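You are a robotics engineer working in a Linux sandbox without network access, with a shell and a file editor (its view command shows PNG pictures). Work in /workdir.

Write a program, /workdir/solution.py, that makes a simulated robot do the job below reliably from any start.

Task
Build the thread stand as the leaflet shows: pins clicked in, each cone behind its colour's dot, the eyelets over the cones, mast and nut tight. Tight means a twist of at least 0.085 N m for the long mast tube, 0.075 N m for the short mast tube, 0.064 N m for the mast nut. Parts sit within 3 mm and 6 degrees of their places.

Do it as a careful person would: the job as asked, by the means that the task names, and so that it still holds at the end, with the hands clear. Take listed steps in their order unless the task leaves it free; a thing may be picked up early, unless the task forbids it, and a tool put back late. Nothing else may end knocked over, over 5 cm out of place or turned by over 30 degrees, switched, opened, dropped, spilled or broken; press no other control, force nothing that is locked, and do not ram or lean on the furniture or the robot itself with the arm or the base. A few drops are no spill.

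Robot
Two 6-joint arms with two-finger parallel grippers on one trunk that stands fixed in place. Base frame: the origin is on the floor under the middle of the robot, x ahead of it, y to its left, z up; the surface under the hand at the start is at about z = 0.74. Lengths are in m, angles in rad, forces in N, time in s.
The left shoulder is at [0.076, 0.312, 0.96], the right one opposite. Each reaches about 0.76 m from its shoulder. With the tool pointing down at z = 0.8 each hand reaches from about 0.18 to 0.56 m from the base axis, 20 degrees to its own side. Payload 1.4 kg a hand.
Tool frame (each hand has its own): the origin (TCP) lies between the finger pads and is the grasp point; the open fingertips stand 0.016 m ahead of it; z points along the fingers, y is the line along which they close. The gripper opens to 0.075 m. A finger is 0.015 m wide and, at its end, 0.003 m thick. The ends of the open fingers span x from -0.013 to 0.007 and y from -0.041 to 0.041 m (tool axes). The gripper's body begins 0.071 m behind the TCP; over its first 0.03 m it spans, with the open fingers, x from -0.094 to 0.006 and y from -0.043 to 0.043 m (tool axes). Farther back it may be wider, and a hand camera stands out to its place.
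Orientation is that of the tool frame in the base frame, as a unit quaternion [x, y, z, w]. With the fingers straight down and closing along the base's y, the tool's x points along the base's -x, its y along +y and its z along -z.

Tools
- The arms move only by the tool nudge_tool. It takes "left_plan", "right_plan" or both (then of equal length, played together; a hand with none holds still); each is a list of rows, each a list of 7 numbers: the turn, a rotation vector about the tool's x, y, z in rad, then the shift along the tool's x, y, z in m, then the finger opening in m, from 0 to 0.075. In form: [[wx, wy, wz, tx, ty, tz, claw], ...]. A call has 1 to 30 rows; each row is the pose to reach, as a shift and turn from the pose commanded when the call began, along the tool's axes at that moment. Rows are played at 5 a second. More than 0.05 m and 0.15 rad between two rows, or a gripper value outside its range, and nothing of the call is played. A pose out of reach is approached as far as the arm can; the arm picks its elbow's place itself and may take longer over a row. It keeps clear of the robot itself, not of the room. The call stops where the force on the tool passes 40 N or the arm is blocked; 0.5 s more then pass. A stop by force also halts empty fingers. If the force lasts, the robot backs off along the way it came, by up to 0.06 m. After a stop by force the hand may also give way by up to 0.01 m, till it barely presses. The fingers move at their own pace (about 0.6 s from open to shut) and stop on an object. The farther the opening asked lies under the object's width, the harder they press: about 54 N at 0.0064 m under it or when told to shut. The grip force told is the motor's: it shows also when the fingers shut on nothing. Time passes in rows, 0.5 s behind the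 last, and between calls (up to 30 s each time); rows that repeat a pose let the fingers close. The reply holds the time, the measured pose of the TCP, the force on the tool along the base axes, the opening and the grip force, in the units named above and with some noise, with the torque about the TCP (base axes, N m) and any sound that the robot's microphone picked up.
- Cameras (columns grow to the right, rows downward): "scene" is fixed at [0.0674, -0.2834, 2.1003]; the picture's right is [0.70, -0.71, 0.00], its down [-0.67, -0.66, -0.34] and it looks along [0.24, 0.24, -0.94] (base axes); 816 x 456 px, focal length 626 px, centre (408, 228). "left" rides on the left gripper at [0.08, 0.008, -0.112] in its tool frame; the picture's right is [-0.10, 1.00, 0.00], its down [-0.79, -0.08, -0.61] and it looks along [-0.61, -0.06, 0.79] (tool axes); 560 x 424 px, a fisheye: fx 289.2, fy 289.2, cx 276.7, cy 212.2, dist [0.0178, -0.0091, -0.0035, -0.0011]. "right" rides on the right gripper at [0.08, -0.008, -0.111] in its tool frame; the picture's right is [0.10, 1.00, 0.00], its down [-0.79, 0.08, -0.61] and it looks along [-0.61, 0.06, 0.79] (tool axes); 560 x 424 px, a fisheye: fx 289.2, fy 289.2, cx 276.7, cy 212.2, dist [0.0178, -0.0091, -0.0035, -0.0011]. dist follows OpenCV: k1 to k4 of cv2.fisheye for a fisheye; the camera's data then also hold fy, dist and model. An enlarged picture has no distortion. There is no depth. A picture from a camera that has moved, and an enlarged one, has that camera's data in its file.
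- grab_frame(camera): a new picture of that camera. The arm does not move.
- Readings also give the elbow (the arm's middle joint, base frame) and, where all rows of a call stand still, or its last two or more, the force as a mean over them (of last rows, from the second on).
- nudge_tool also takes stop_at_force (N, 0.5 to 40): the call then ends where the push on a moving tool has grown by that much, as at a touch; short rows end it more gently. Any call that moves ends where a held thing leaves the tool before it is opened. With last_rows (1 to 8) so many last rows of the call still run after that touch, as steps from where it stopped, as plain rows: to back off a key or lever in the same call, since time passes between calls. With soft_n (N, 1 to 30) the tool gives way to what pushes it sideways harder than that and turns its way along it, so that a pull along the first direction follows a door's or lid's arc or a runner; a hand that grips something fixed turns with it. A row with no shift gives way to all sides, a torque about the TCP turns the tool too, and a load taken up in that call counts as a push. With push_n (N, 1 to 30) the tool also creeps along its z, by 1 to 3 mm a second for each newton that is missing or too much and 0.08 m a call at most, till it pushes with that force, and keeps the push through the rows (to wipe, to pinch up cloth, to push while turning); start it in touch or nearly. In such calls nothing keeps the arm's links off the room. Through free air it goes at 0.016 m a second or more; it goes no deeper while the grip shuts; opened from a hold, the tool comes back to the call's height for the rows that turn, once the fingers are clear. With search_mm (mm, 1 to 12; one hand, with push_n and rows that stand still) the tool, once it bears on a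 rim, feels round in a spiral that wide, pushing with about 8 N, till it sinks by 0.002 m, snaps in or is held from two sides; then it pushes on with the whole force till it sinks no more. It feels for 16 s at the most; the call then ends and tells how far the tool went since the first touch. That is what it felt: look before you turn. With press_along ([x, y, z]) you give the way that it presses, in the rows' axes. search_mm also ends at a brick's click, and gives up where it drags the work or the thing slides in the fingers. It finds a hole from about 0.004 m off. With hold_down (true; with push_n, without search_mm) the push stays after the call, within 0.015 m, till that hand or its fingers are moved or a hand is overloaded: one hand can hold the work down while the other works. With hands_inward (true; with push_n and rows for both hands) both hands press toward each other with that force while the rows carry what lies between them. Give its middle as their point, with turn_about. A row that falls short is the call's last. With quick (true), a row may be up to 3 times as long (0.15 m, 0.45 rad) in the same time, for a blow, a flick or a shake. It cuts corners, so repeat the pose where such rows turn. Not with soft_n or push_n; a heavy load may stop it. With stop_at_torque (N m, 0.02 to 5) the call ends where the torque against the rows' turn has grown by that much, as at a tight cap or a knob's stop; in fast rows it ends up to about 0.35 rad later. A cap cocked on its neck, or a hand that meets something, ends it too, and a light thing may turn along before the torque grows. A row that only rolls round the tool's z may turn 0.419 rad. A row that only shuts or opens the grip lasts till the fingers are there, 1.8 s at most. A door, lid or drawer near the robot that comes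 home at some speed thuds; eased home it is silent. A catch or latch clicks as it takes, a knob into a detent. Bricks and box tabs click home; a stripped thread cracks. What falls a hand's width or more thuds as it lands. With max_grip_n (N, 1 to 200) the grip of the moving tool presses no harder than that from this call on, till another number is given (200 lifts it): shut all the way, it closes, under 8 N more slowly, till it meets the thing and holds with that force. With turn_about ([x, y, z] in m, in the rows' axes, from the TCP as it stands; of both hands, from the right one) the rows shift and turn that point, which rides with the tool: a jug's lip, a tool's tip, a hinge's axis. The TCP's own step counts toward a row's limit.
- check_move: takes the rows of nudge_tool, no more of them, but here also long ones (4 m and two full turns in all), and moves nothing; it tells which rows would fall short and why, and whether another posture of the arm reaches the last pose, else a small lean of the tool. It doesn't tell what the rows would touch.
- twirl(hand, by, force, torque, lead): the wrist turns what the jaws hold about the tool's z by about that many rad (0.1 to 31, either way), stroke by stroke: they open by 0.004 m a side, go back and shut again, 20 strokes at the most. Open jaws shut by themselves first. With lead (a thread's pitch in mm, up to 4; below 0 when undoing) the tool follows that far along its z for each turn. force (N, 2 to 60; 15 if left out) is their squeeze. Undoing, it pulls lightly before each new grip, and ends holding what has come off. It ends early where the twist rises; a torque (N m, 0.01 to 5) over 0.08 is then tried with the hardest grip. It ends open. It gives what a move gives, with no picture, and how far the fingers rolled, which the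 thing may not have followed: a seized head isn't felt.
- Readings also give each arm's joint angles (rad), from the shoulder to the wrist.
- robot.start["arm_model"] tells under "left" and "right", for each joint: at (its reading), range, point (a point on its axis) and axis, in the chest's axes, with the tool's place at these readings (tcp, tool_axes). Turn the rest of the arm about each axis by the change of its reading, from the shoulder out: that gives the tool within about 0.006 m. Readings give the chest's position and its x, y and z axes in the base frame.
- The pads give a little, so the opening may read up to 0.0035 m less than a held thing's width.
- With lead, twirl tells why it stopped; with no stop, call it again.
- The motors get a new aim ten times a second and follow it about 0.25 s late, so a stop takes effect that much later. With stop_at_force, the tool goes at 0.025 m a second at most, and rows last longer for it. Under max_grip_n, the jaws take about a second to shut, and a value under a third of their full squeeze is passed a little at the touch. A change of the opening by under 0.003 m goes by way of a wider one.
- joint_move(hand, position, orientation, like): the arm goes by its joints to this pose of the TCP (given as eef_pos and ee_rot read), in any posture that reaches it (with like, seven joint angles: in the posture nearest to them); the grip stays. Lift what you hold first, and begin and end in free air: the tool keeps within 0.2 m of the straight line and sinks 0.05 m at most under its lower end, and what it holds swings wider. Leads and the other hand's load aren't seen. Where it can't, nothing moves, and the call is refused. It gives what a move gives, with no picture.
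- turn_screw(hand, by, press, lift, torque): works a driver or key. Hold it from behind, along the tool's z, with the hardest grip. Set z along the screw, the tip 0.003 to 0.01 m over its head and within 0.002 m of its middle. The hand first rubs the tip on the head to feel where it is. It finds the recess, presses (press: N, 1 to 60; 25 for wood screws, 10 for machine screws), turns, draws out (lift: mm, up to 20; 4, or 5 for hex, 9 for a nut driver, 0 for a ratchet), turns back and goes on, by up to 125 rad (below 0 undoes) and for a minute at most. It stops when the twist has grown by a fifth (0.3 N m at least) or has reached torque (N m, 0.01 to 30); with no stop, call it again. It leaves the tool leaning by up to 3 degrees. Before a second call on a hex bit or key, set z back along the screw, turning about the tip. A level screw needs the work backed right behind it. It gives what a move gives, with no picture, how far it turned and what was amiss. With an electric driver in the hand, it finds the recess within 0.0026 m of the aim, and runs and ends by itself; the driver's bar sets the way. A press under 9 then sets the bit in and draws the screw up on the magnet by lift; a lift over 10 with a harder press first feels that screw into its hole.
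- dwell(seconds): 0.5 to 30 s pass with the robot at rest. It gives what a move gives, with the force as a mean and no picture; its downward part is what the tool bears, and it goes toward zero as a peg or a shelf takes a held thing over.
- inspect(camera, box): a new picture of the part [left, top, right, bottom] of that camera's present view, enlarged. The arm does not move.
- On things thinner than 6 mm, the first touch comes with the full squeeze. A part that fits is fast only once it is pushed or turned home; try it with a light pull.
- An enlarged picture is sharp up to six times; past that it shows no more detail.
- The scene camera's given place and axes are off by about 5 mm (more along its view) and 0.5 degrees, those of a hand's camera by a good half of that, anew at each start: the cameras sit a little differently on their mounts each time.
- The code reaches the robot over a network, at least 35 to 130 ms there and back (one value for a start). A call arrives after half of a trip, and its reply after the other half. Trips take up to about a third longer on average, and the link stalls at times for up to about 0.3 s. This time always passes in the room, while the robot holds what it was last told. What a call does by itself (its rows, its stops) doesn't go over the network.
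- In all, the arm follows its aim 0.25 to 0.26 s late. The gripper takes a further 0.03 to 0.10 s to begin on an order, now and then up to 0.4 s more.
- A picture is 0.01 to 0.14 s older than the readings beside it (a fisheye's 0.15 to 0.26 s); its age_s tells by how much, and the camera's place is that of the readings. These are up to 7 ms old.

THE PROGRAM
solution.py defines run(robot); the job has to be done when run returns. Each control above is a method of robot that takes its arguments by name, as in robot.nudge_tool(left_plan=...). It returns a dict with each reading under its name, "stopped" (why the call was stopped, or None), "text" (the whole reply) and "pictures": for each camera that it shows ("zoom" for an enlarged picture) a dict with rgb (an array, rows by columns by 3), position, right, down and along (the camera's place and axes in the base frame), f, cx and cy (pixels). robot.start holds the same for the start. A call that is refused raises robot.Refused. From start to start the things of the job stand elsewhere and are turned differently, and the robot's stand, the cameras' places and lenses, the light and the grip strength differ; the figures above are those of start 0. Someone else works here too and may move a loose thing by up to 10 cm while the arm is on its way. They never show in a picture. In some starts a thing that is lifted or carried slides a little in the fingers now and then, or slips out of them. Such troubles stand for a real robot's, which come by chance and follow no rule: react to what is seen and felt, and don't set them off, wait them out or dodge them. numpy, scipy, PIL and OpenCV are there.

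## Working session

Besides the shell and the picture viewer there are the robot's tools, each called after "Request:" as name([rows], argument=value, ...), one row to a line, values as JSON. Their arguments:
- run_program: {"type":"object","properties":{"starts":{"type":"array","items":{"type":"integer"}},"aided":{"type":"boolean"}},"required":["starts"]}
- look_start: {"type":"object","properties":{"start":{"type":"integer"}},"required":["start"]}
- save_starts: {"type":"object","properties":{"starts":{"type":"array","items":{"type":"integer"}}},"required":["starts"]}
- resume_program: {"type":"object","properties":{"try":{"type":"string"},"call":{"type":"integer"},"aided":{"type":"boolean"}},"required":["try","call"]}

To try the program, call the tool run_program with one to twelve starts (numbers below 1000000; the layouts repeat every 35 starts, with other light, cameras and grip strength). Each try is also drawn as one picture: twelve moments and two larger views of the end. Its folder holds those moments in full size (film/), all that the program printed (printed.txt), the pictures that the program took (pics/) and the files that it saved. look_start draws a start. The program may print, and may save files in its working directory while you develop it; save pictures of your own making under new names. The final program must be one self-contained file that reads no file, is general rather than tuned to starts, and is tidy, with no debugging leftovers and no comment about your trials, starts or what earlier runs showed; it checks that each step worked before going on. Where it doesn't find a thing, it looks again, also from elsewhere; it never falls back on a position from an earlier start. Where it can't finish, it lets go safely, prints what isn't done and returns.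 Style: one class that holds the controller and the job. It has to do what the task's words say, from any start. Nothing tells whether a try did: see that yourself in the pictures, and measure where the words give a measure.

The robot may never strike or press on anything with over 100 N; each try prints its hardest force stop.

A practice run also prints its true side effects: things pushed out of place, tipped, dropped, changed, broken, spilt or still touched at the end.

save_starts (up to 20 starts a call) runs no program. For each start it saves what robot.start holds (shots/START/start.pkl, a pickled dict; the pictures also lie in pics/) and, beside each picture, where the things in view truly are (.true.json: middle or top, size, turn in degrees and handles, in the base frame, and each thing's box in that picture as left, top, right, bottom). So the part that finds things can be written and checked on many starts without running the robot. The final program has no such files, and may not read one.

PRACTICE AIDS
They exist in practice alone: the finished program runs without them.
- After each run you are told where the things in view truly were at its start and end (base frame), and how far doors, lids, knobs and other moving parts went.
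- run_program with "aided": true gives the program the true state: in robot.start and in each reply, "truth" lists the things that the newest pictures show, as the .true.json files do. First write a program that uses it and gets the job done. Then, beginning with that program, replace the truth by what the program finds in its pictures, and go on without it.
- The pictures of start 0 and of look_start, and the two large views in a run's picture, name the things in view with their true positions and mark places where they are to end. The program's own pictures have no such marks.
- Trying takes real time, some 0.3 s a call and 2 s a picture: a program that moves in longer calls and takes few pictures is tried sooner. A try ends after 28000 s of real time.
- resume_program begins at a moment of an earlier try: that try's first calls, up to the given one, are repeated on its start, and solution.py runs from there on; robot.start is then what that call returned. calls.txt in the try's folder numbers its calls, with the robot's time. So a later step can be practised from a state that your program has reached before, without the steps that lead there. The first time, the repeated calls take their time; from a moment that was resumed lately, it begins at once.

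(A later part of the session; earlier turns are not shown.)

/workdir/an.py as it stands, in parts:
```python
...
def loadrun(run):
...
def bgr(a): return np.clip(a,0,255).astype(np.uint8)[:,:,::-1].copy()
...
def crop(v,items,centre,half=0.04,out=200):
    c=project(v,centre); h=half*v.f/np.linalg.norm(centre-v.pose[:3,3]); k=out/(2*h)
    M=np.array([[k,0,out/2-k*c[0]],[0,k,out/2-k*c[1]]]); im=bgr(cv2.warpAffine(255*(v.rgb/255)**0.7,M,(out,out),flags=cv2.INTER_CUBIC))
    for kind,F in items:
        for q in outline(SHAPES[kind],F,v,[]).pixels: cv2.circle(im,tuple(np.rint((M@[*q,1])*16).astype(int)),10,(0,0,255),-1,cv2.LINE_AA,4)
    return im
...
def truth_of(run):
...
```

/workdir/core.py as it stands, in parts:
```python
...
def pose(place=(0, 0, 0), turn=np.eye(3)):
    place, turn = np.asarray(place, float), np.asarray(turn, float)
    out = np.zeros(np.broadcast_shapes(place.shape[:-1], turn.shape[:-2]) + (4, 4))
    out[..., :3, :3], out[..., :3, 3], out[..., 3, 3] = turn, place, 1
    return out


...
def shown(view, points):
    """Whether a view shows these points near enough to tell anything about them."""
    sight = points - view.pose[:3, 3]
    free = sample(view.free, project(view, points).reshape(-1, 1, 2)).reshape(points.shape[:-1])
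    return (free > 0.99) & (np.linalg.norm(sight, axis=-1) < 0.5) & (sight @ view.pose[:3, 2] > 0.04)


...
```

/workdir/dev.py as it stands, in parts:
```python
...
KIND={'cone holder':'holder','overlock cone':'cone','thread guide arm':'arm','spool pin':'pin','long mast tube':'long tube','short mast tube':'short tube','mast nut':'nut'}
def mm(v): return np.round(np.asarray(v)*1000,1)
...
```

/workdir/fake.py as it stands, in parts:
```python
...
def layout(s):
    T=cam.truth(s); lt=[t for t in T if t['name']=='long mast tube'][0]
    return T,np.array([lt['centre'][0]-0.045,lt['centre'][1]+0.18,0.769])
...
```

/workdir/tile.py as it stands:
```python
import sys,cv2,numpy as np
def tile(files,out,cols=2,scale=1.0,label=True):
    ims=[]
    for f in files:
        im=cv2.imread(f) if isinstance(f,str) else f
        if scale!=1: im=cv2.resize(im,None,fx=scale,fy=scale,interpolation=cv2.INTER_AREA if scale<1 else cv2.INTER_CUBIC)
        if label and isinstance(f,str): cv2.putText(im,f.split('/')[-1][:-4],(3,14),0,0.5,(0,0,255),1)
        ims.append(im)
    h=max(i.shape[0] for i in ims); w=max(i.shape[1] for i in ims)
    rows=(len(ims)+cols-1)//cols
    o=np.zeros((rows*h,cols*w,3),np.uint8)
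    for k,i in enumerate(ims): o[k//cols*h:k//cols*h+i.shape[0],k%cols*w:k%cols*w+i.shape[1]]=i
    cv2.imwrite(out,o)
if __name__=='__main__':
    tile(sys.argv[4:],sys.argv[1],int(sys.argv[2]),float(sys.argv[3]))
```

Request:
run_program(starts=[38,44,50,77,87,63])

```text
start 38: the program ran to its end; ended at 92 s after 55 calls; force stops 0; side effects: none; picture: runs/020_start38/film.png
truly, at the start (base frame, m): cone holder middle [0.566, 0.286, 0.757], turned 32.0 degrees; cone holder middle [0.294, 0.09, 0.757], turned 135.0 degrees; cone holder middle [0.297, -0.11, 0.762], turned 40.0 degrees; cone holder middle [0.388, 0.175, 0.768], turned 26.0 degrees; overlock cone middle [0.45, -0.345, 0.801], turned -90.0 degrees; overlock cone middle [0.375, -0.269, 0.801], turned 65.0 degrees; overlock cone middle [0.365, -0.345, 0.801], turned -90.0 degrees; overlock cone middle [0.45, -0.26, 0.801], turned -90.0 degrees; thread guide arm middle [0.387, -0.08, 0.766], turned -90.0 degrees; spool pin middle [0.51, 0.1, 0.801], turned -90.0 degrees; spool pin middle [0.51, 0.148, 0.801], turned -90.0 degrees; spool pin middle [0.56, 0.124, 0.801], turned -90.0 degrees; spool pin middle [0.56, 0.172, 0.801], turned -90.0 degrees; long mast tube middle [0.55, -0.26, 0.814], turned -90.0 degrees; short mast tube middle [0.55, -0.33, 0.803], turned -90.0 degrees; mast nut middle [0.58, 0.2, 0.758], turned -90.0 degrees
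truly, at the end (base frame, m): cone holder middle [0.566, 0.286, 0.757], turned 32.0 degrees; cone holder middle [0.294, 0.09, 0.757], turned 135.0 degrees; cone holder middle [0.297, -0.11, 0.762], turned 40.0 degrees; cone holder middle [0.388, 0.175, 0.768], turned 26.0 degrees; overlock cone middle [0.45, -0.345, 0.801], turned -90.0 degrees; overlock cone middle [0.375, -0.269, 0.801], turned 65.0 degrees; overlock cone middle [0.365, -0.345, 0.801], turned -90.0 degrees; overlock cone middle [0.45, -0.26, 0.801], turned -90.0 degrees; thread guide arm middle [0.387, -0.08, 0.766], turned -90.0 degrees; spool pin middle [0.51, 0.1, 0.801], turned -90.0 degrees; spool pin middle [0.51, 0.148, 0.801], turned -90.0 degrees; spool pin middle [0.56, 0.124, 0.801], turned -90.0 degrees; spool pin middle [0.56, 0.172, 0.801], turned -90.0 degrees; long mast tube middle [0.55, -0.26, 0.814], turned -90.0 degrees; short mast tube middle [0.55, -0.33, 0.803], turned -90.0 degrees; mast nut middle [0.58, 0.2, 0.758], turned -90.0 degrees

start 44: the program ran to its end; ended at 88 s after 52 calls; force stops 0; side effects: none; picture: runs/020_start44/film.png
truly, at the start (base frame, m): cone holder middle [0.628, 0.432, 0.757], turned 60.0 degrees; cone holder middle [0.297, 0.077, 0.762], turned 91.0 degrees; cone holder middle [0.496, 0.386, 0.768], turned -164.0 degrees; cone holder middle [0.604, 0.193, 0.768], turned -180.0 degrees; overlock cone middle [0.45, -0.195, 0.801], turned -90.0 degrees; overlock cone middle [0.365, -0.11, 0.801], turned -90.0 degrees; overlock cone middle [0.365, -0.195, 0.801], turned -90.0 degrees; overlock cone middle [0.45, -0.11, 0.801], turned -90.0 degrees; thread guide arm middle [0.387, 0.07, 0.766], turned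 -90.0 degrees; spool pin middle [0.51, 0.25, 0.801], turned -90.0 degrees; spool pin middle [0.51, 0.298, 0.801], turned -90.0 degrees; spool pin middle [0.56, 0.274, 0.801], turned -90.0 degrees; spool pin middle [0.56, 0.322, 0.801], turned -90.0 degrees; long mast tube middle [0.55, -0.11, 0.814], turned -90.0 degrees; short mast tube middle [0.55, -0.18, 0.803], turned -90.0 degrees; mast nut middle [0.58, 0.35, 0.758], turned -90.0 degrees
truly, at the end (base frame, m): cone holder middle [0.628, 0.432, 0.757], turned 60.0 degrees; cone holder middle [0.297, 0.077, 0.762], turned 91.0 degrees; cone holder middle [0.496, 0.386, 0.768], turned -164.0 degrees; cone holder middle [0.604, 0.193, 0.768], turned -180.0 degrees; overlock cone middle [0.45, -0.195, 0.801], turned -90.0 degrees; overlock cone middle [0.365, -0.11, 0.801], turned -90.0 degrees; overlock cone middle [0.365, -0.195, 0.801], turned -90.0 degrees; overlock cone middle [0.45, -0.11, 0.801], turned -90.0 degrees; thread guide arm middle [0.387, 0.07, 0.766], turned -90.0 degrees; spool pin middle [0.51, 0.25, 0.801], turned -90.0 degrees; spool pin middle [0.51, 0.298, 0.801], turned -90.0 degrees; spool pin middle [0.56, 0.274, 0.801], turned -90.0 degrees; spool pin middle [0.56, 0.322, 0.801], turned -90.0 degrees; long mast tube middle [0.55, -0.11, 0.814], turned -90.0 degrees; short mast tube middle [0.55, -0.18, 0.803], turned -90.0 degrees; mast nut middle [0.58, 0.35, 0.758], turned -90.0 degrees

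start 50: the program ran to its end; ended at 95 s after 54 calls; force stops 0; side effects: none; picture: runs/020_start50/film.png
truly, at the start (base frame, m): cone holder middle [0.297, 0.161, 0.762], turned -107.0 degrees; cone holder middle [0.433, 0.119, 0.768], turned -172.0 degrees; cone holder middle [0.496, 0.212, 0.768], turned 118.0 degrees; cone holder middle [0.601, 0.037, 0.768], turned 11.0 degrees; overlock cone middle [0.458, -0.331, 0.801], turned 8.0 degrees; overlock cone middle [0.365, -0.26, 0.801], turned -90.0 degrees; overlock cone middle [0.365, -0.345, 0.801], turned -90.0 degrees; overlock cone middle [0.45, -0.26, 0.801], turned -90.0 degrees; thread guide arm middle [0.387, -0.08, 0.766], turned -90.0 degrees; spool pin middle [0.51, 0.1, 0.801], turned -90.0 degrees; spool pin middle [0.51, 0.148, 0.801], turned -90.0 degrees; spool pin middle [0.56, 0.124, 0.801], turned -90.0 degrees; spool pin middle [0.56, 0.172, 0.801], turned -90.0 degrees; long mast tube middle [0.55, -0.26, 0.814], turned -90.0 degrees; short mast tube middle [0.55, -0.33, 0.803], turned -90.0 degrees; thread stand job board middle [0.465, -0.08, 0.752], turned -90.0 degrees
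truly, at the end (base frame, m): cone holder middle [0.297, 0.161, 0.762], turned -107.0 degrees; cone holder middle [0.433, 0.119, 0.768], turned -172.0 degrees; cone holder middle [0.496, 0.212, 0.768], turned 118.0 degrees; cone holder middle [0.601, 0.037, 0.768], turned 11.0 degrees; overlock cone middle [0.458, -0.331, 0.801], turned 8.0 degrees; overlock cone middle [0.365, -0.26, 0.801], turned -90.0 degrees; overlock cone middle [0.365, -0.345, 0.801], turned -90.0 degrees; overlock cone middle [0.45, -0.26, 0.801], turned -90.0 degrees; thread guide arm middle [0.387, -0.08, 0.766], turned -90.0 degrees; spool pin middle [0.51, 0.1, 0.801], turned -90.0 degrees; spool pin middle [0.51, 0.148, 0.801], turned -90.0 degrees; spool pin middle [0.56, 0.124, 0.801], turned -90.0 degrees; spool pin middle [0.56, 0.172, 0.801], turned -90.0 degrees; long mast tube middle [0.55, -0.26, 0.814], turned -90.0 degrees; short mast tube middle [0.55, -0.33, 0.803], turned -90.0 degrees; mast nut middle [0.58, 0.2, 0.758], turned -90.0 degrees

start 77: the program ran to its end; ended at 100 s after 50 calls; force stops 0; side effects: none; picture: runs/020_start77/film.png
truly, at the start (base frame, m): cone holder middle [0.296, 0.369, 0.757], turned 40.0 degrees; cone holder middle [0.421, 0.362, 0.757], turned -140.0 degrees; cone holder middle [0.271, 0.168, 0.768], turned 25.0 degrees; cone holder middle [0.176, 0.321, 0.757], turned -105.0 degrees; overlock cone middle [0.345, -0.229, 0.801], turned 6.0 degrees; overlock cone middle [0.265, -0.16, 0.801], turned -90.0 degrees; overlock cone middle [0.265, -0.245, 0.801], turned -90.0 degrees; overlock cone middle [0.35, -0.16, 0.801], turned -90.0 degrees; thread guide arm middle [0.287, 0.02, 0.766], turned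 -90.0 degrees; spool pin middle [0.41, 0.2, 0.801], turned -90.0 degrees; spool pin middle [0.41, 0.248, 0.801], turned -90.0 degrees; spool pin middle [0.46, 0.224, 0.801], turned -90.0 degrees; spool pin middle [0.46, 0.272, 0.801], turned -90.0 degrees; long mast tube middle [0.45, -0.16, 0.814], turned -90.0 degrees; short mast tube middle [0.45, -0.23, 0.803], turned -90.0 degrees; mast nut middle [0.48, 0.3, 0.758], turned -90.0 degrees
truly, at the end (base frame, m): cone holder middle [0.296, 0.369, 0.757], turned 40.0 degrees; cone holder middle [0.421, 0.362, 0.757], turned -140.0 degrees; cone holder middle [0.271, 0.168, 0.768], turned 25.0 degrees; cone holder middle [0.176, 0.321, 0.757], turned -105.0 degrees; overlock cone middle [0.345, -0.229, 0.801], turned 6.0 degrees; overlock cone middle [0.265, -0.16, 0.801], turned -90.0 degrees; overlock cone middle [0.265, -0.245, 0.801], turned -90.0 degrees; overlock cone middle [0.35, -0.16, 0.801], turned -90.0 degrees; thread guide arm middle [0.287, 0.02, 0.766], turned -90.0 degrees; spool pin middle [0.41, 0.2, 0.801], turned -90.0 degrees; spool pin middle [0.41, 0.248, 0.801], turned -90.0 degrees; spool pin middle [0.46, 0.224, 0.801], turned -90.0 degrees; spool pin middle [0.46, 0.272, 0.801], turned -90.0 degrees; long mast tube middle [0.45, -0.16, 0.814], turned -90.0 degrees; short mast tube middle [0.45, -0.23, 0.803], turned -90.0 degrees; mast nut middle [0.48, 0.3, 0.758], turned -90.0 degrees

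start 87: the program ran to its end; ended at 101 s after 54 calls; force stops 0; side effects: none; picture: runs/020_start87/film.png
truly, at the start (base frame, m): cone holder middle [0.377, 0.21, 0.768], turned -2.0 degrees; cone holder middle [0.605, 0.329, 0.757], turned 155.0 degrees; cone holder middle [0.564, 0.39, 0.757], turned 77.0 degrees; cone holder middle [0.371, 0.368, 0.757], turned 0.0 degrees; overlock cone middle [0.4, -0.245, 0.801], turned -90.0 degrees; overlock cone middle [0.315, -0.16, 0.801], turned -90.0 degrees; overlock cone middle [0.315, -0.245, 0.801], turned -90.0 degrees; overlock cone middle [0.4, -0.16, 0.801], turned -90.0 degrees; thread guide arm middle [0.337, 0.02, 0.766], turned -90.0 degrees; spool pin middle [0.46, 0.2, 0.801], turned -90.0 degrees; spool pin middle [0.46, 0.248, 0.801], turned -90.0 degrees; spool pin middle [0.51, 0.224, 0.801], turned -90.0 degrees; spool pin middle [0.51, 0.272, 0.801], turned -90.0 degrees; long mast tube middle [0.5, -0.16, 0.814], turned -90.0 degrees; short mast tube middle [0.5, -0.23, 0.803], turned -90.0 degrees; mast nut middle [0.545, 0.297, 0.758], turned -87.0 degrees
truly, at the end (base frame, m): cone holder middle [0.377, 0.21, 0.768], turned -2.0 degrees; cone holder middle [0.605, 0.329, 0.757], turned 155.0 degrees; cone holder middle [0.564, 0.39, 0.757], turned 77.0 degrees; cone holder middle [0.371, 0.368, 0.757], turned 0.0 degrees; overlock cone middle [0.4, -0.245, 0.801], turned -90.0 degrees; overlock cone middle [0.315, -0.16, 0.801], turned -90.0 degrees; overlock cone middle [0.315, -0.245, 0.801], turned -90.0 degrees; overlock cone middle [0.4, -0.16, 0.801], turned -90.0 degrees; thread guide arm middle [0.337, 0.02, 0.766], turned -90.0 degrees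; spool pin middle [0.46, 0.2, 0.801], turned -90.0 degrees; spool pin middle [0.46, 0.248, 0.801], turned -90.0 degrees; spool pin middle [0.51, 0.224, 0.801], turned -90.0 degrees; spool pin middle [0.51, 0.272, 0.801], turned -90.0 degrees; long mast tube middle [0.5, -0.16, 0.814], turned -90.0 degrees; short mast tube middle [0.5, -0.23, 0.803], turned -90.0 degrees; mast nut middle [0.545, 0.297, 0.758], turned -87.0 degrees

start 63: the program ran to its end; ended at 93 s after 53 calls; force stops 0; side effects: none; picture: runs/020_start63/film.png
truly, at the start (base frame, m): cone holder middle [0.409, 0.312, 0.762], turned 164.0 degrees; cone holder middle [0.352, 0.225, 0.768], turned 82.0 degrees; cone holder middle [0.263, 0.302, 0.764], turned 3.0 degrees; cone holder middle [0.538, 0.236, 0.757], turned -9.0 degrees; overlock cone middle [0.365, -0.281, 0.801], turned 171.0 degrees; overlock cone middle [0.265, -0.21, 0.801], turned -90.0 degrees; overlock cone middle [0.265, -0.295, 0.801], turned -90.0 degrees; overlock cone middle [0.35, -0.21, 0.801], turned -90.0 degrees; thread guide arm middle [0.287, -0.03, 0.766], turned -90.0 degrees; spool pin middle [0.41, 0.15, 0.801], turned -90.0 degrees; spool pin middle [0.41, 0.198, 0.801], turned -90.0 degrees; spool pin middle [0.46, 0.174, 0.801], turned -90.0 degrees; spool pin middle [0.46, 0.222, 0.801], turned -90.0 degrees; long mast tube middle [0.45, -0.21, 0.814], turned -90.0 degrees; short mast tube middle [0.45, -0.28, 0.803], turned -90.0 degrees; mast nut middle [0.48, 0.25, 0.758], turned -90.0 degrees
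truly, at the end (base frame, m): cone holder middle [0.409, 0.312, 0.762], turned 164.0 degrees; cone holder middle [0.352, 0.225, 0.768], turned 82.0 degrees; cone holder middle [0.263, 0.302, 0.764], turned 3.0 degrees; cone holder middle [0.538, 0.236, 0.757], turned -9.0 degrees; overlock cone middle [0.365, -0.281, 0.801], turned 171.0 degrees; overlock cone middle [0.265, -0.21, 0.801], turned -90.0 degrees; overlock cone middle [0.265, -0.295, 0.801], turned -90.0 degrees; overlock cone middle [0.35, -0.21, 0.801], turned -90.0 degrees; thread guide arm middle [0.287, -0.03, 0.766], turned -90.0 degrees; spool pin middle [0.41, 0.15, 0.801], turned -90.0 degrees; spool pin middle [0.41, 0.198, 0.801], turned -90.0 degrees; spool pin middle [0.46, 0.174, 0.801], turned -90.0 degrees; spool pin middle [0.46, 0.222, 0.801], turned -90.0 degrees; long mast tube middle [0.45, -0.21, 0.814], turned -90.0 degrees; short mast tube middle [0.45, -0.28, 0.803], turned -90.0 degrees; mast nut middle [0.48, 0.25, 0.758], turned -90.0 degrees
```

```bash
cd /workdir && for r in runs/020_*; do echo == $r; cat $r/out.txt; done; python tab.py 2>/dev/null | head -50; cat tab.py
```

```text
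== runs/020_start38
left 7 [-3.2  0.2 -0.3 -0.9  0.2 -2.3] [ 9.8 32.4  1.6 -0.1 -0.  -0.2] [ 0.21  0.01 -0.04] [ 0.0018  0.0188 -0.0072] [[0.5, 1.3, 3.1], [0.4, 1.4, 3.1], [0.5, 1.3, 2.9]]
right 8 [-0.9  0.2 -0.3  0.6  1.1 -0.4] [-4.1 12.3  3.7  0.5 -0.1  0. ] [-0.04  0.14  0.03] [ 0.014   0.0101 -0.0102] [[2.7, -2.9, -4.7], [2.7, -2.8, -4.4], [2.7, -2.8, -4.5]]
views 24 t 92.0
== runs/020_start44
left 8 [ 2.5 -0.5 -0.1  2.5 -1.3  0.1] [ -2.7 -40.6  -0.4   0.   -0.   -0.5] [0.3  0.17 0.03] [0.0255 0.0151 0.0143] [[-1.0, -1.3, 3.0], [-0.9, -1.2, 3.1], [-1.0, -1.3, 3.4]]
right 6 [ 0.6 -0.6  1.1 -4.3  1.3 -0.1] [-26.4 -20.4  11.    0.8  -0.3  -0.2] [0.06 0.41 0.19] [ 0.0376 -0.0083 -0.0081] [[-3.2, -3.4, 6.9], [-3.2, -3.4, 6.5], [-3.2, -3.4, 6.5]]
views 23 t 88.3
== runs/020_start50
left 6 [-4.1  0.3  0.5 -3.4 -0.1 -2.5] [-0.3 49.1  7.   0.1 -0.  -0.5] [-0.01  0.01 -0.06] [ 0.0071  0.0185 -0.0021] [[-0.5, 2.5, 3.5], [-0.6, 2.5, 3.7], [-0.6, 2.5, 3.3]]
right 8 [-1.4  0.1 -0.1  2.2 -0.3 -0.6] [13.4 21.   0.9  0.4 -0.1  0.1] [0.17 0.11 0.05] [ 0.0142  0.0058 -0.0064] [[2.3, -0.2, -3.6], [2.3, -0.3, -3.4], [2.3, -0.3, -3.4]]
views 23 t 95.2
== runs/020_start63
left 9 [ 2.   0.2 -0.6 -0.7  0.3  1.8] [-10.7  -7.7   2.1   0.    0.1  -0.2] [-0.07 -0.07  0.01] [ 0.0215  0.0195 -0.0008] [[0.9, 0.2, -0.5], [0.7, 0.3, 0.3], [0.9, 0.2, -0.4]]
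right 6 [-1.6  0.1 -0.4 -1.9  0.8 -1.6] [-18.1   4.2   1.7  -0.2  -0.   -0.2] [ 0.15  0.05 -0.04] [0.0105 0.0266 0.0117] [[-3.4, -0.1, -0.7], [-3.4, -0.1, -0.6], [-3.3, -0.1, -0.6]]
views 23 t 92.5
== runs/020_start77
left 9 [-4.7 -0.8 -0.1 -4.7  2.9 -2.7] [15.3 72.6  0.1 -0.2 -0.1 -0.5] [-0.01  0.61  0.  ] [ 0.0347 -0.0064  0.0214] [[0.0, -3.0, 0.3], [-0.4, -3.1, -0.2], [-0.1, -3.0, 0.6]]
right 7 [-3.8 -0.1 -0.1  1.1 -0.1 -3.1] [-19.1  30.2  -4.3   0.4  -0.1  -0.8] [ 0.23 -0.42 -0.04] [-0.0024 -0.0051  0.0124] [[-0.0, 0.6, -1.7], [-0.0, 0.6, -1.5], [-0.1, 0.6, -1.6]]
views 21 t 99.7
== runs/020_start87
left 8 [ 0.6 -0.1 -0.9  0.7 -0.3  0.1] [-7.  -7.9 -2.2 -0.2  0.2 -0.6] [-0.15 -0.12 -0.14] [0.012  0.0284 0.0431] [[4.1, 0.0, -0.5], [4.0, 0.1, -0.2], [4.1, 0.0, -0.6]]
right 8 [-2.4  1.3  0.   4.7 -1.8  0. ] [31.8 38.   1.3 -1.2  0.6 -0.4] [-0.05 -0.09 -0.35] [-0.0047  0.0075 -0.0103] [[1.3, -0.1, -2.2], [1.3, -0.2, -2.2], [1.3, -0.2, -2.6]]
views 24 t 100.7
== 0 cam [ 0.0674 -0.2834  2.1003] 626.4 (456, 816, 3) L [0.2498, 0.4707, 1.0254] R [0.3219, -0.0879, 0.9717] chest [-0.0001, -0.0001, 0.9598]
    cone holder (0.460,0.198,0.768;-91,0) (0.464,0.285,0.757;-86,0) (0.606,-0.004,0.768;-175,0) (0.298,-0.061,0.763;-134,21)
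    long mast tube (0.550,-0.260,0.814;-90,0)
    mast nut (0.580,0.200,0.758;-90,0)
    overlock cone (0.465,-0.336,0.801;-63,0) (0.365,-0.260,0.801;-90,0) (0.372,-0.337,0.801;-99,0) (0.450,-0.260,0.801;-90,0)
    short mast tube (0.550,-0.330,0.803;-90,0)
    spool pin (0.510,0.100,0.801;-90,0) (0.510,0.148,0.801;-90,0) (0.560,0.124,0.801;-90,0) (0.560,0.172,0.801;-90,0)
    thread guide arm (0.387,-0.080,0.766;-90,0)
== 1 cam [0.2694 0.5085 1.6417] 569.8 (456, 816, 3) L [0.3127, 0.2414, 0.9712] R [0.2933, -0.4054, 0.9697] chest [-0.0, -0.0, 0.9598]
    cone holder (0.298,0.250,0.763;-159,21) (0.319,0.034,0.768;-150,0) (0.297,0.164,0.762;140,20) (0.513,0.318,0.757;78,0)
    long mast tube (0.550,-0.210,0.814;-90,0)
    mast nut (0.580,0.250,0.758;-90,0)
    overlock cone (0.450,-0.295,0.801;-90,0) (0.365,-0.210,0.801;-90,0) (0.365,-0.295,0.801;-90,0) (0.450,-0.210,0.801;-90,0)
    short mast tube (0.550,-0.280,0.803;-90,0)
    spool pin (0.510,0.150,0.801;-90,0) (0.510,0.198,0.801;-90,0) (0.560,0.174,0.801;-90,0) (0.560,0.222,0.801;-90,0)
    thread guide arm (0.387,-0.030,0.766;-90,0)
== 2 cam [ 0.1045 -0.1379  2.0825] 626.4 (456, 816, 3) L [0.315, 0.1121, 0.9716] R [0.3023, -0.1417, 1.0145] chest [-0.0001, 0.0001, 0.9601]
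    cone holder (0.399,0.019,0.768;16,0) (0.295,0.128,0.757;-2,0) (0.549,0.210,0.762;-19,19) (0.353,0.125,0.768;23,0)
    long mast tube (0.550,-0.310,0.814;-90,0)
    mast nut (0.580,0.150,0.758;-90,0)
    overlock cone (0.450,-0.395,0.801;-90,0) (0.365,-0.310,0.801;-90,0) (0.365,-0.395,0.801;-90,0) (0.450,-0.310,0.801;-90,0)
    short mast tube (0.550,-0.380,0.803;-90,0)
    spool pin (0.510,0.050,0.801;-90,0) (0.510,0.098,0.801;-90,0) (0.560,0.074,0.801;-90,0) (0.560,0.122,0.801;-90,0)
    thread guide arm (0.387,-0.130,0.766;-90,0)
== 3 cam [ 0.0018 -1.0152  1.5492] 626.4 (456, 816, 3) L [0.3364, 0.2083, 0.9712] R [0.321, -0.0957, 0.9715] chest [0.0, 0.0001, 0.96]
    cone holder (0.566,0.286,0.757;32,0) (0.294,0.090,0.757;135,0) (0.297,-0.110,0.762;40,20) (0.388,0.175,0.768;26,0)
    long mast tube (0.550,-0.260,0.814;-90,0)
    mast nut (0.580,0.200,0.758;-90,0)
    overlock cone (0.450,-0.345,0.801;-90,0) (0.375,-0.269,0.801;65,0) (0.365,-0.345,0.801;-90,0) (0.450,-0.260,0.801;-90,0)
    short mast tube (0.550,-0.330,0.803;-90,0)
    spool pin (0.510,0.100,0.801;-90,0) (0.510,0.148,0.801;-90,0) (0.560,0.124,0.801;-90,0) (0.560,0.172,0.801;-90,0)
    thread guide arm (0.387,-0.080,0.766;-90,0)
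== 4 cam [ 0.1023 -0.1511  1.7431] 519.1 (456, 816, 3) L [0.3007, 0.2557, 0.994] R [0.2703, -0.0376, 0.9715] chest [0.0001, 0.0002, 0.9601]
    cone holder (0.227,0.220,0.768;98,0) (0.408,0.268,0.768;13,0) (0.204,0.017,0.764;175,31) (0.301,0.289,0.768;20,0)
    long mast tube (0.450,-0.210,0.814;-90,0)
    mast nut (0.467,0.262,0.758;-172,0)
    overlock cone (0.350,-0.295,0.801;-90,0) (0.265,-0.210,0.801;-90,0) (0.265,-0.295,0.801;-90,0) (0.350,-0.210,0.801;-90,0)
    short mast tube (0.450,-0.280,0.803;-90,0)
    spool pin (0.410,0.150,0.801;-90,0) (0.410,0.198,0.801;-90,0) (0.460,0.174,0.801;-90,0) (0.460,0.222,0.801;-90,0)
    thread guide arm (0.287,-0.030,0.766;-90,0)
== 5 cam [0.0237 0.0127 1.489 ] 330.1 (456, 816, 3) L [0.3036, 0.2544, 0.9711] R [0.2729, -0.0273, 0.9713] chest [0.0001, 0.0002, 0.96]
    cone holder (0.197,0.064,0.762;-141,20) (0.228,0.294,0.768;102,0) (0.503,0.373,0.757;38,0) (0.400,0.360,0.762;106,19)
    long mast tube (0.450,-0.160,0.814;-90,0)
    mast nut (0.480,0.300,0.758;-90,0)
    overlock cone (0.350,-0.245,0.801;-90,0) (0.248,-0.170,0.801;126,0) (0.275,-0.253,0.801;86,0) (0.350,-0.160,0.801;-90,0)
    short mast tube (0.450,-0.230,0.803;-90,0)
    spool pin (0.410,0.200,0.801;-90,0) (0.410,0.248,0.801;-90,0) (0.460,0.224,0.801;-90,0) (0.460,0.272,0.801;-90,0)
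    thread guide arm (0.287,0.020,0.766;-90,0)
== 6 cam [ 0.2705 -0.9014  1.6693] 626.4 (456, 816, 3) L [0.332, 0.2607, 0.9714] R [0.271, -0.0336, 0.9717] chest [-0.0001, 0.0002, 0.96]
    cone holder (0.453,0.375,0.757;-141,0) (0.297,0.229,0.768;27,0) (0.328,0.359,0.762;-45,19) (0.229,0.090,0.757;-65,97)
import json,pickle,glob
import numpy as np
for s in range(35):
    things={}
    for c in ['scene','left','right']:
        for t in json.load(open(f'shots/{s}/pics/000_{c}.true.json'))['things']:
            things[(t['name'],tuple(t['centre']))]=t
    st=pickle.load(open(f'shots/{s}/start.pkl','rb'))
    p=st['pictures']['scene']
    print('==',s,'cam',p['position'],p['f'],p['rgb'].shape,'L',st['left_eef_pos'],'R',st['right_eef_pos'],'chest',st['chest position'])
    by={}
    for (n,c),t in things.items(): by.setdefault(n,[]).append((c,t['yaw'],t['tilt']))
    for n in sorted(by): print('   ',n,' '.join(f'({c[0]:.3f},{c[1]:.3f},{c[2]:.3f};{y:.0f},{ti})' for c,y,ti in by[n]))
```

```bash
cd /workdir && cat > /tmp/t.py <<'E'
import sys; sys.path.insert(0,'/workdir')
from an import *
import fake
for s in range(35):
    T,O=fake.layout(s); 
    out=[]
    for t in T:
        if t['name']=='cone holder':
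            c=mm(np.array(t['centre'])-O); out.append('(%4.0f,%4.0f t%d)'%(c[0],c[1],t['tilt']))
    odd=[]
    for t in T:
        if t['name'] in KIND and t['name']!='cone holder' and (t['tilt']>2 or abs(t['yaw']+90)>1):
            c=mm(np.array(t['centre'])-O); odd.append('%s(%.0f,%.0f t%d)'%(KIND[t['name']],c[0],c[1],t['tilt']))
    print(s,mm(O[:2]),' '.join(out),' '.join(odd))
E
python /tmp/t.py
```

```text
0 [505. -80.] ( -45, 278 t0) ( -41, 365 t0) ( 101,  76 t0) (-207,  19 t21) cone(-40,-256 t0) cone(-133,-257 t0)
1 [505. -30.] (-207, 280 t21) (-186,  64 t0) (-208, 194 t20) (   8, 348 t0) 
2 [ 505. -130.] (-106, 149 t0) (-210, 258 t0) (  44, 340 t19) (-152, 255 t0) 
3 [505. -80.] (  61, 366 t0) (-211, 170 t0) (-208, -30 t20) (-117, 255 t0) cone(-130,-189 t0)
4 [405. -30.] (-178, 250 t0) (   3, 298 t0) (-201,  47 t31) (-104, 319 t0) nut(62,292 t0)
5 [405.  20.] (-208,  44 t20) (-177, 274 t0) (  98, 353 t0) (  -5, 340 t19) cone(-157,-190 t0) cone(-130,-273 t0)
6 [455.  20.] (  -2, 355 t0) (-158, 209 t0) (-127, 339 t19) (-226,  70 t97) nut(74,296 t0)
7 [405.  20.] (-109, 349 t0) (  16, 342 t0) (-134, 148 t0) (-229, 301 t97) cone(-60,-249 t0)
8 [405. -30.] (   8, 371 t0) (-195, 322 t33) ( 122, 350 t0) (-188, 193 t0) cone(-158,-276 t0) nut(65,294 t0)
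9 [505.  70.] ( 123, 362 t0) (-208,   7 t20) (  -9, 316 t0) (  99, 123 t0) 
10 [405.  70.] ( -61, 209 t0) (-209, 218 t0) ( 120, 338 t19) (  23, 317 t0) 
11 [405. -30.] (-209, 315 t19) (-162, 148 t0) ( 133, 283 t0) ( -82, 313 t0) 
12 [455. -30.] ( 135, 266 t0) (  64, 362 t0) (-208, 155 t20) ( -35, 292 t0) 
13 [405.  20.] (-209,  91 t19) (  20, 372 t0) (-116, 331 t31) ( -48, 179 t0) cone(-123,-197 t0)
14 [505. -30.] (-170, 311 t0) ( -83, 354 t0) ( 143, 315 t0) (-211, 204 t0) cone(-42,-264 t0)
15 [505. -80.] (-208, 241 t20) ( -72, 199 t0) (  -9, 292 t0) (  96, 117 t0) cone(-47,-251 t0)
16 [405.  20.] (-130, 273 t0) ( -52, 317 t0) (-211,  27 t18) (-209,  96 t19) cone(-40,-256 t0)
17 [455.  20.] ( -78, 190 t0) ( 150, 309 t0) ( 109, 370 t0) ( -84, 348 t97) nut(90,277 t0)
18 [455. -30.] (-211,  86 t0) (  42, 367 t0) ( -24, 353 t0) (-145, 276 t0) 
19 [505. -80.] (-210, 242 t19) (  44, 339 t20) (-156, 183 t0) (-139, 339 t20) cone(-66,-253 t0)
20 [505.  20.] (-210, 118 t0) (  23, 352 t0) ( -94, 250 t0) ( 131, 252 t0) cone(-152,-187 t0)
21 [405.  20.] (-202, -18 t28) (-138, 340 t19) (-168, 227 t0) ( -75, 346 t0) cone(-128,-277 t0)
22 [355. -30.] ( 115, 357 t0) ( 153, 265 t0) (-171, 331 t30) (  51, 338 t20) 
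23 [405.  20.] (-124, 212 t0) ( -39, 232 t0) ( 172, 246 t0) (-158, 346 t0) cone(-154,-261 t0)
24 [455. -30.] ( 130, 245 t0) (-200, 333 t22) (-204, 246 t24) ( 154, 325 t0) cone(-159,-272 t0)
25 [505. -80.] (-208, 248 t20) ( 163, 270 t0) (  98, 349 t0) ( -92, 308 t0) 
26 [455. -80.] (  44, 356 t0) (  10, 281 t0) (-207, 233 t21) ( -59, 203 t0) 
27 [455.  70.] ( -58, 183 t0) (-211, 170 t18) (-210, -82 t0) (-104, 315 t0) 
28 [405. -30.] (   4, 342 t18) ( -53, 255 t0) (-142, 332 t28) ( 133, 266 t0) cone(-40,-251 t0)
29 [455. -30.] (  56, 340 t0) (-207, 171 t21) (-203, -77 t26) (-210,  98 t19) nut(93,259 t0)
30 [405.  20.] (-100, 166 t0) ( 112, 347 t0) (  39, 369 t0) (-144, 283 t0) 
31 [405.  70.] (-111, 161 t0) ( -43, 352 t0) (-128, 254 t0) (-210, 135 t19) nut(91,280 t0)
32 [ 405. -130.] (-129, 316 t0) ( 125, 340 t0) (-154, 259 t0) ( -53, 362 t0) 
33 [455.  70.] ( -45, 338 t20) (-209, 198 t19) (  94, 338 t21) (-211,  63 t0) cone(-157,-273 t0)
34 [505.  20.] (   3, 372 t0) (-125, 298 t0) ( -55, 356 t0) (-212, 187 t17) cone(-154,-266 t0)
```

```bash
cd /workdir && cat > /tmp/v.py <<'E'
import sys; sys.path.insert(0,'/workdir')
from an import *
b,V,L=loadrun(sys.argv[1])
ims=[bgr(255*(v.rgb/255)**0.8) for v in V]
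tile(ims[:24],'/tmp/o.png',6,0.55)
E
python /tmp/v.py 020_start77
```

```text
(no output)
```

View /tmp/o.png

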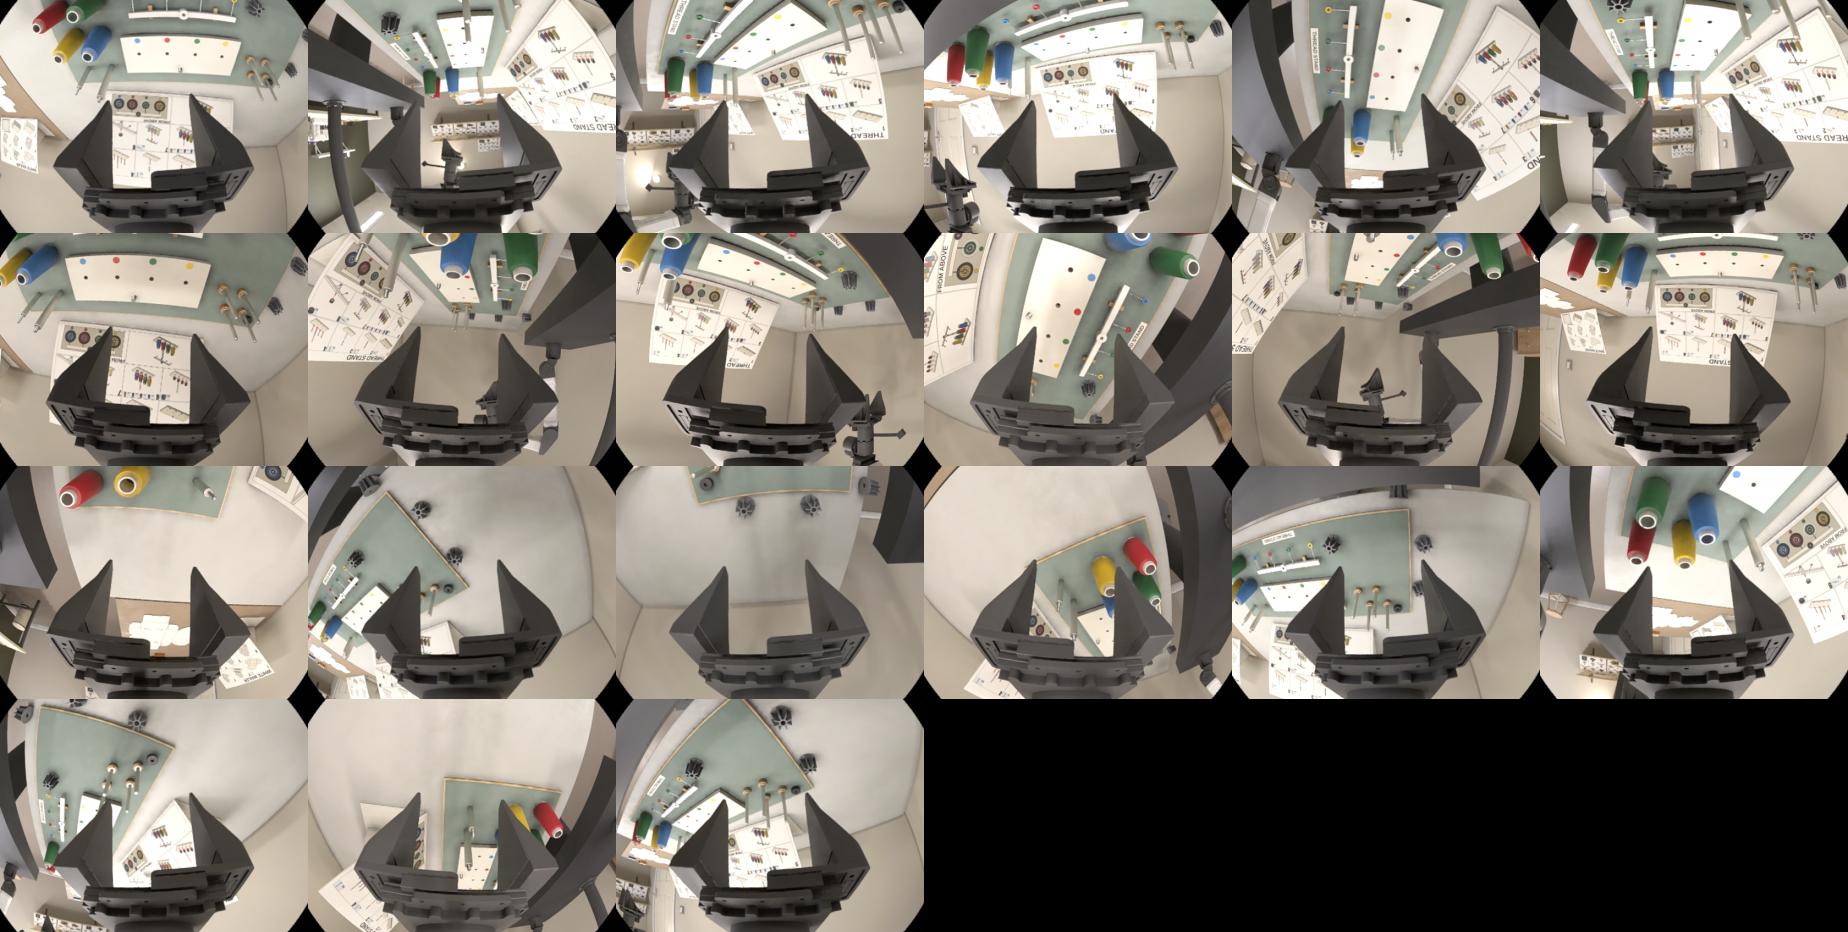

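```bash
cd /workdir && cat > /tmp/v.py <<'E'
import sys; sys.path.insert(0,'/workdir')
from an import *
ims=[]
for r in ('020_start77','020_start38','019_start52'):
    b,V,L=loadrun(r); T=truth_of(r)
    for c in (np.array([0.03,0.21,0.03]),np.array([0.045,-0.215,0.035])):
        vs=sorted([v for v in V if shown(v,c[None])[0]],key=lambda v:np.linalg.norm(v.pose[:3,3]-c))[:7]
        row=[crop(v,[],c,0.085,260) for v in vs]
        ims+=row+[np.zeros((260,260,3),np.uint8)]*(7-len(row))
tile(ims,'/tmp/o.png',7,1)
E
python /tmp/v.py
```

```text
(no output)
```

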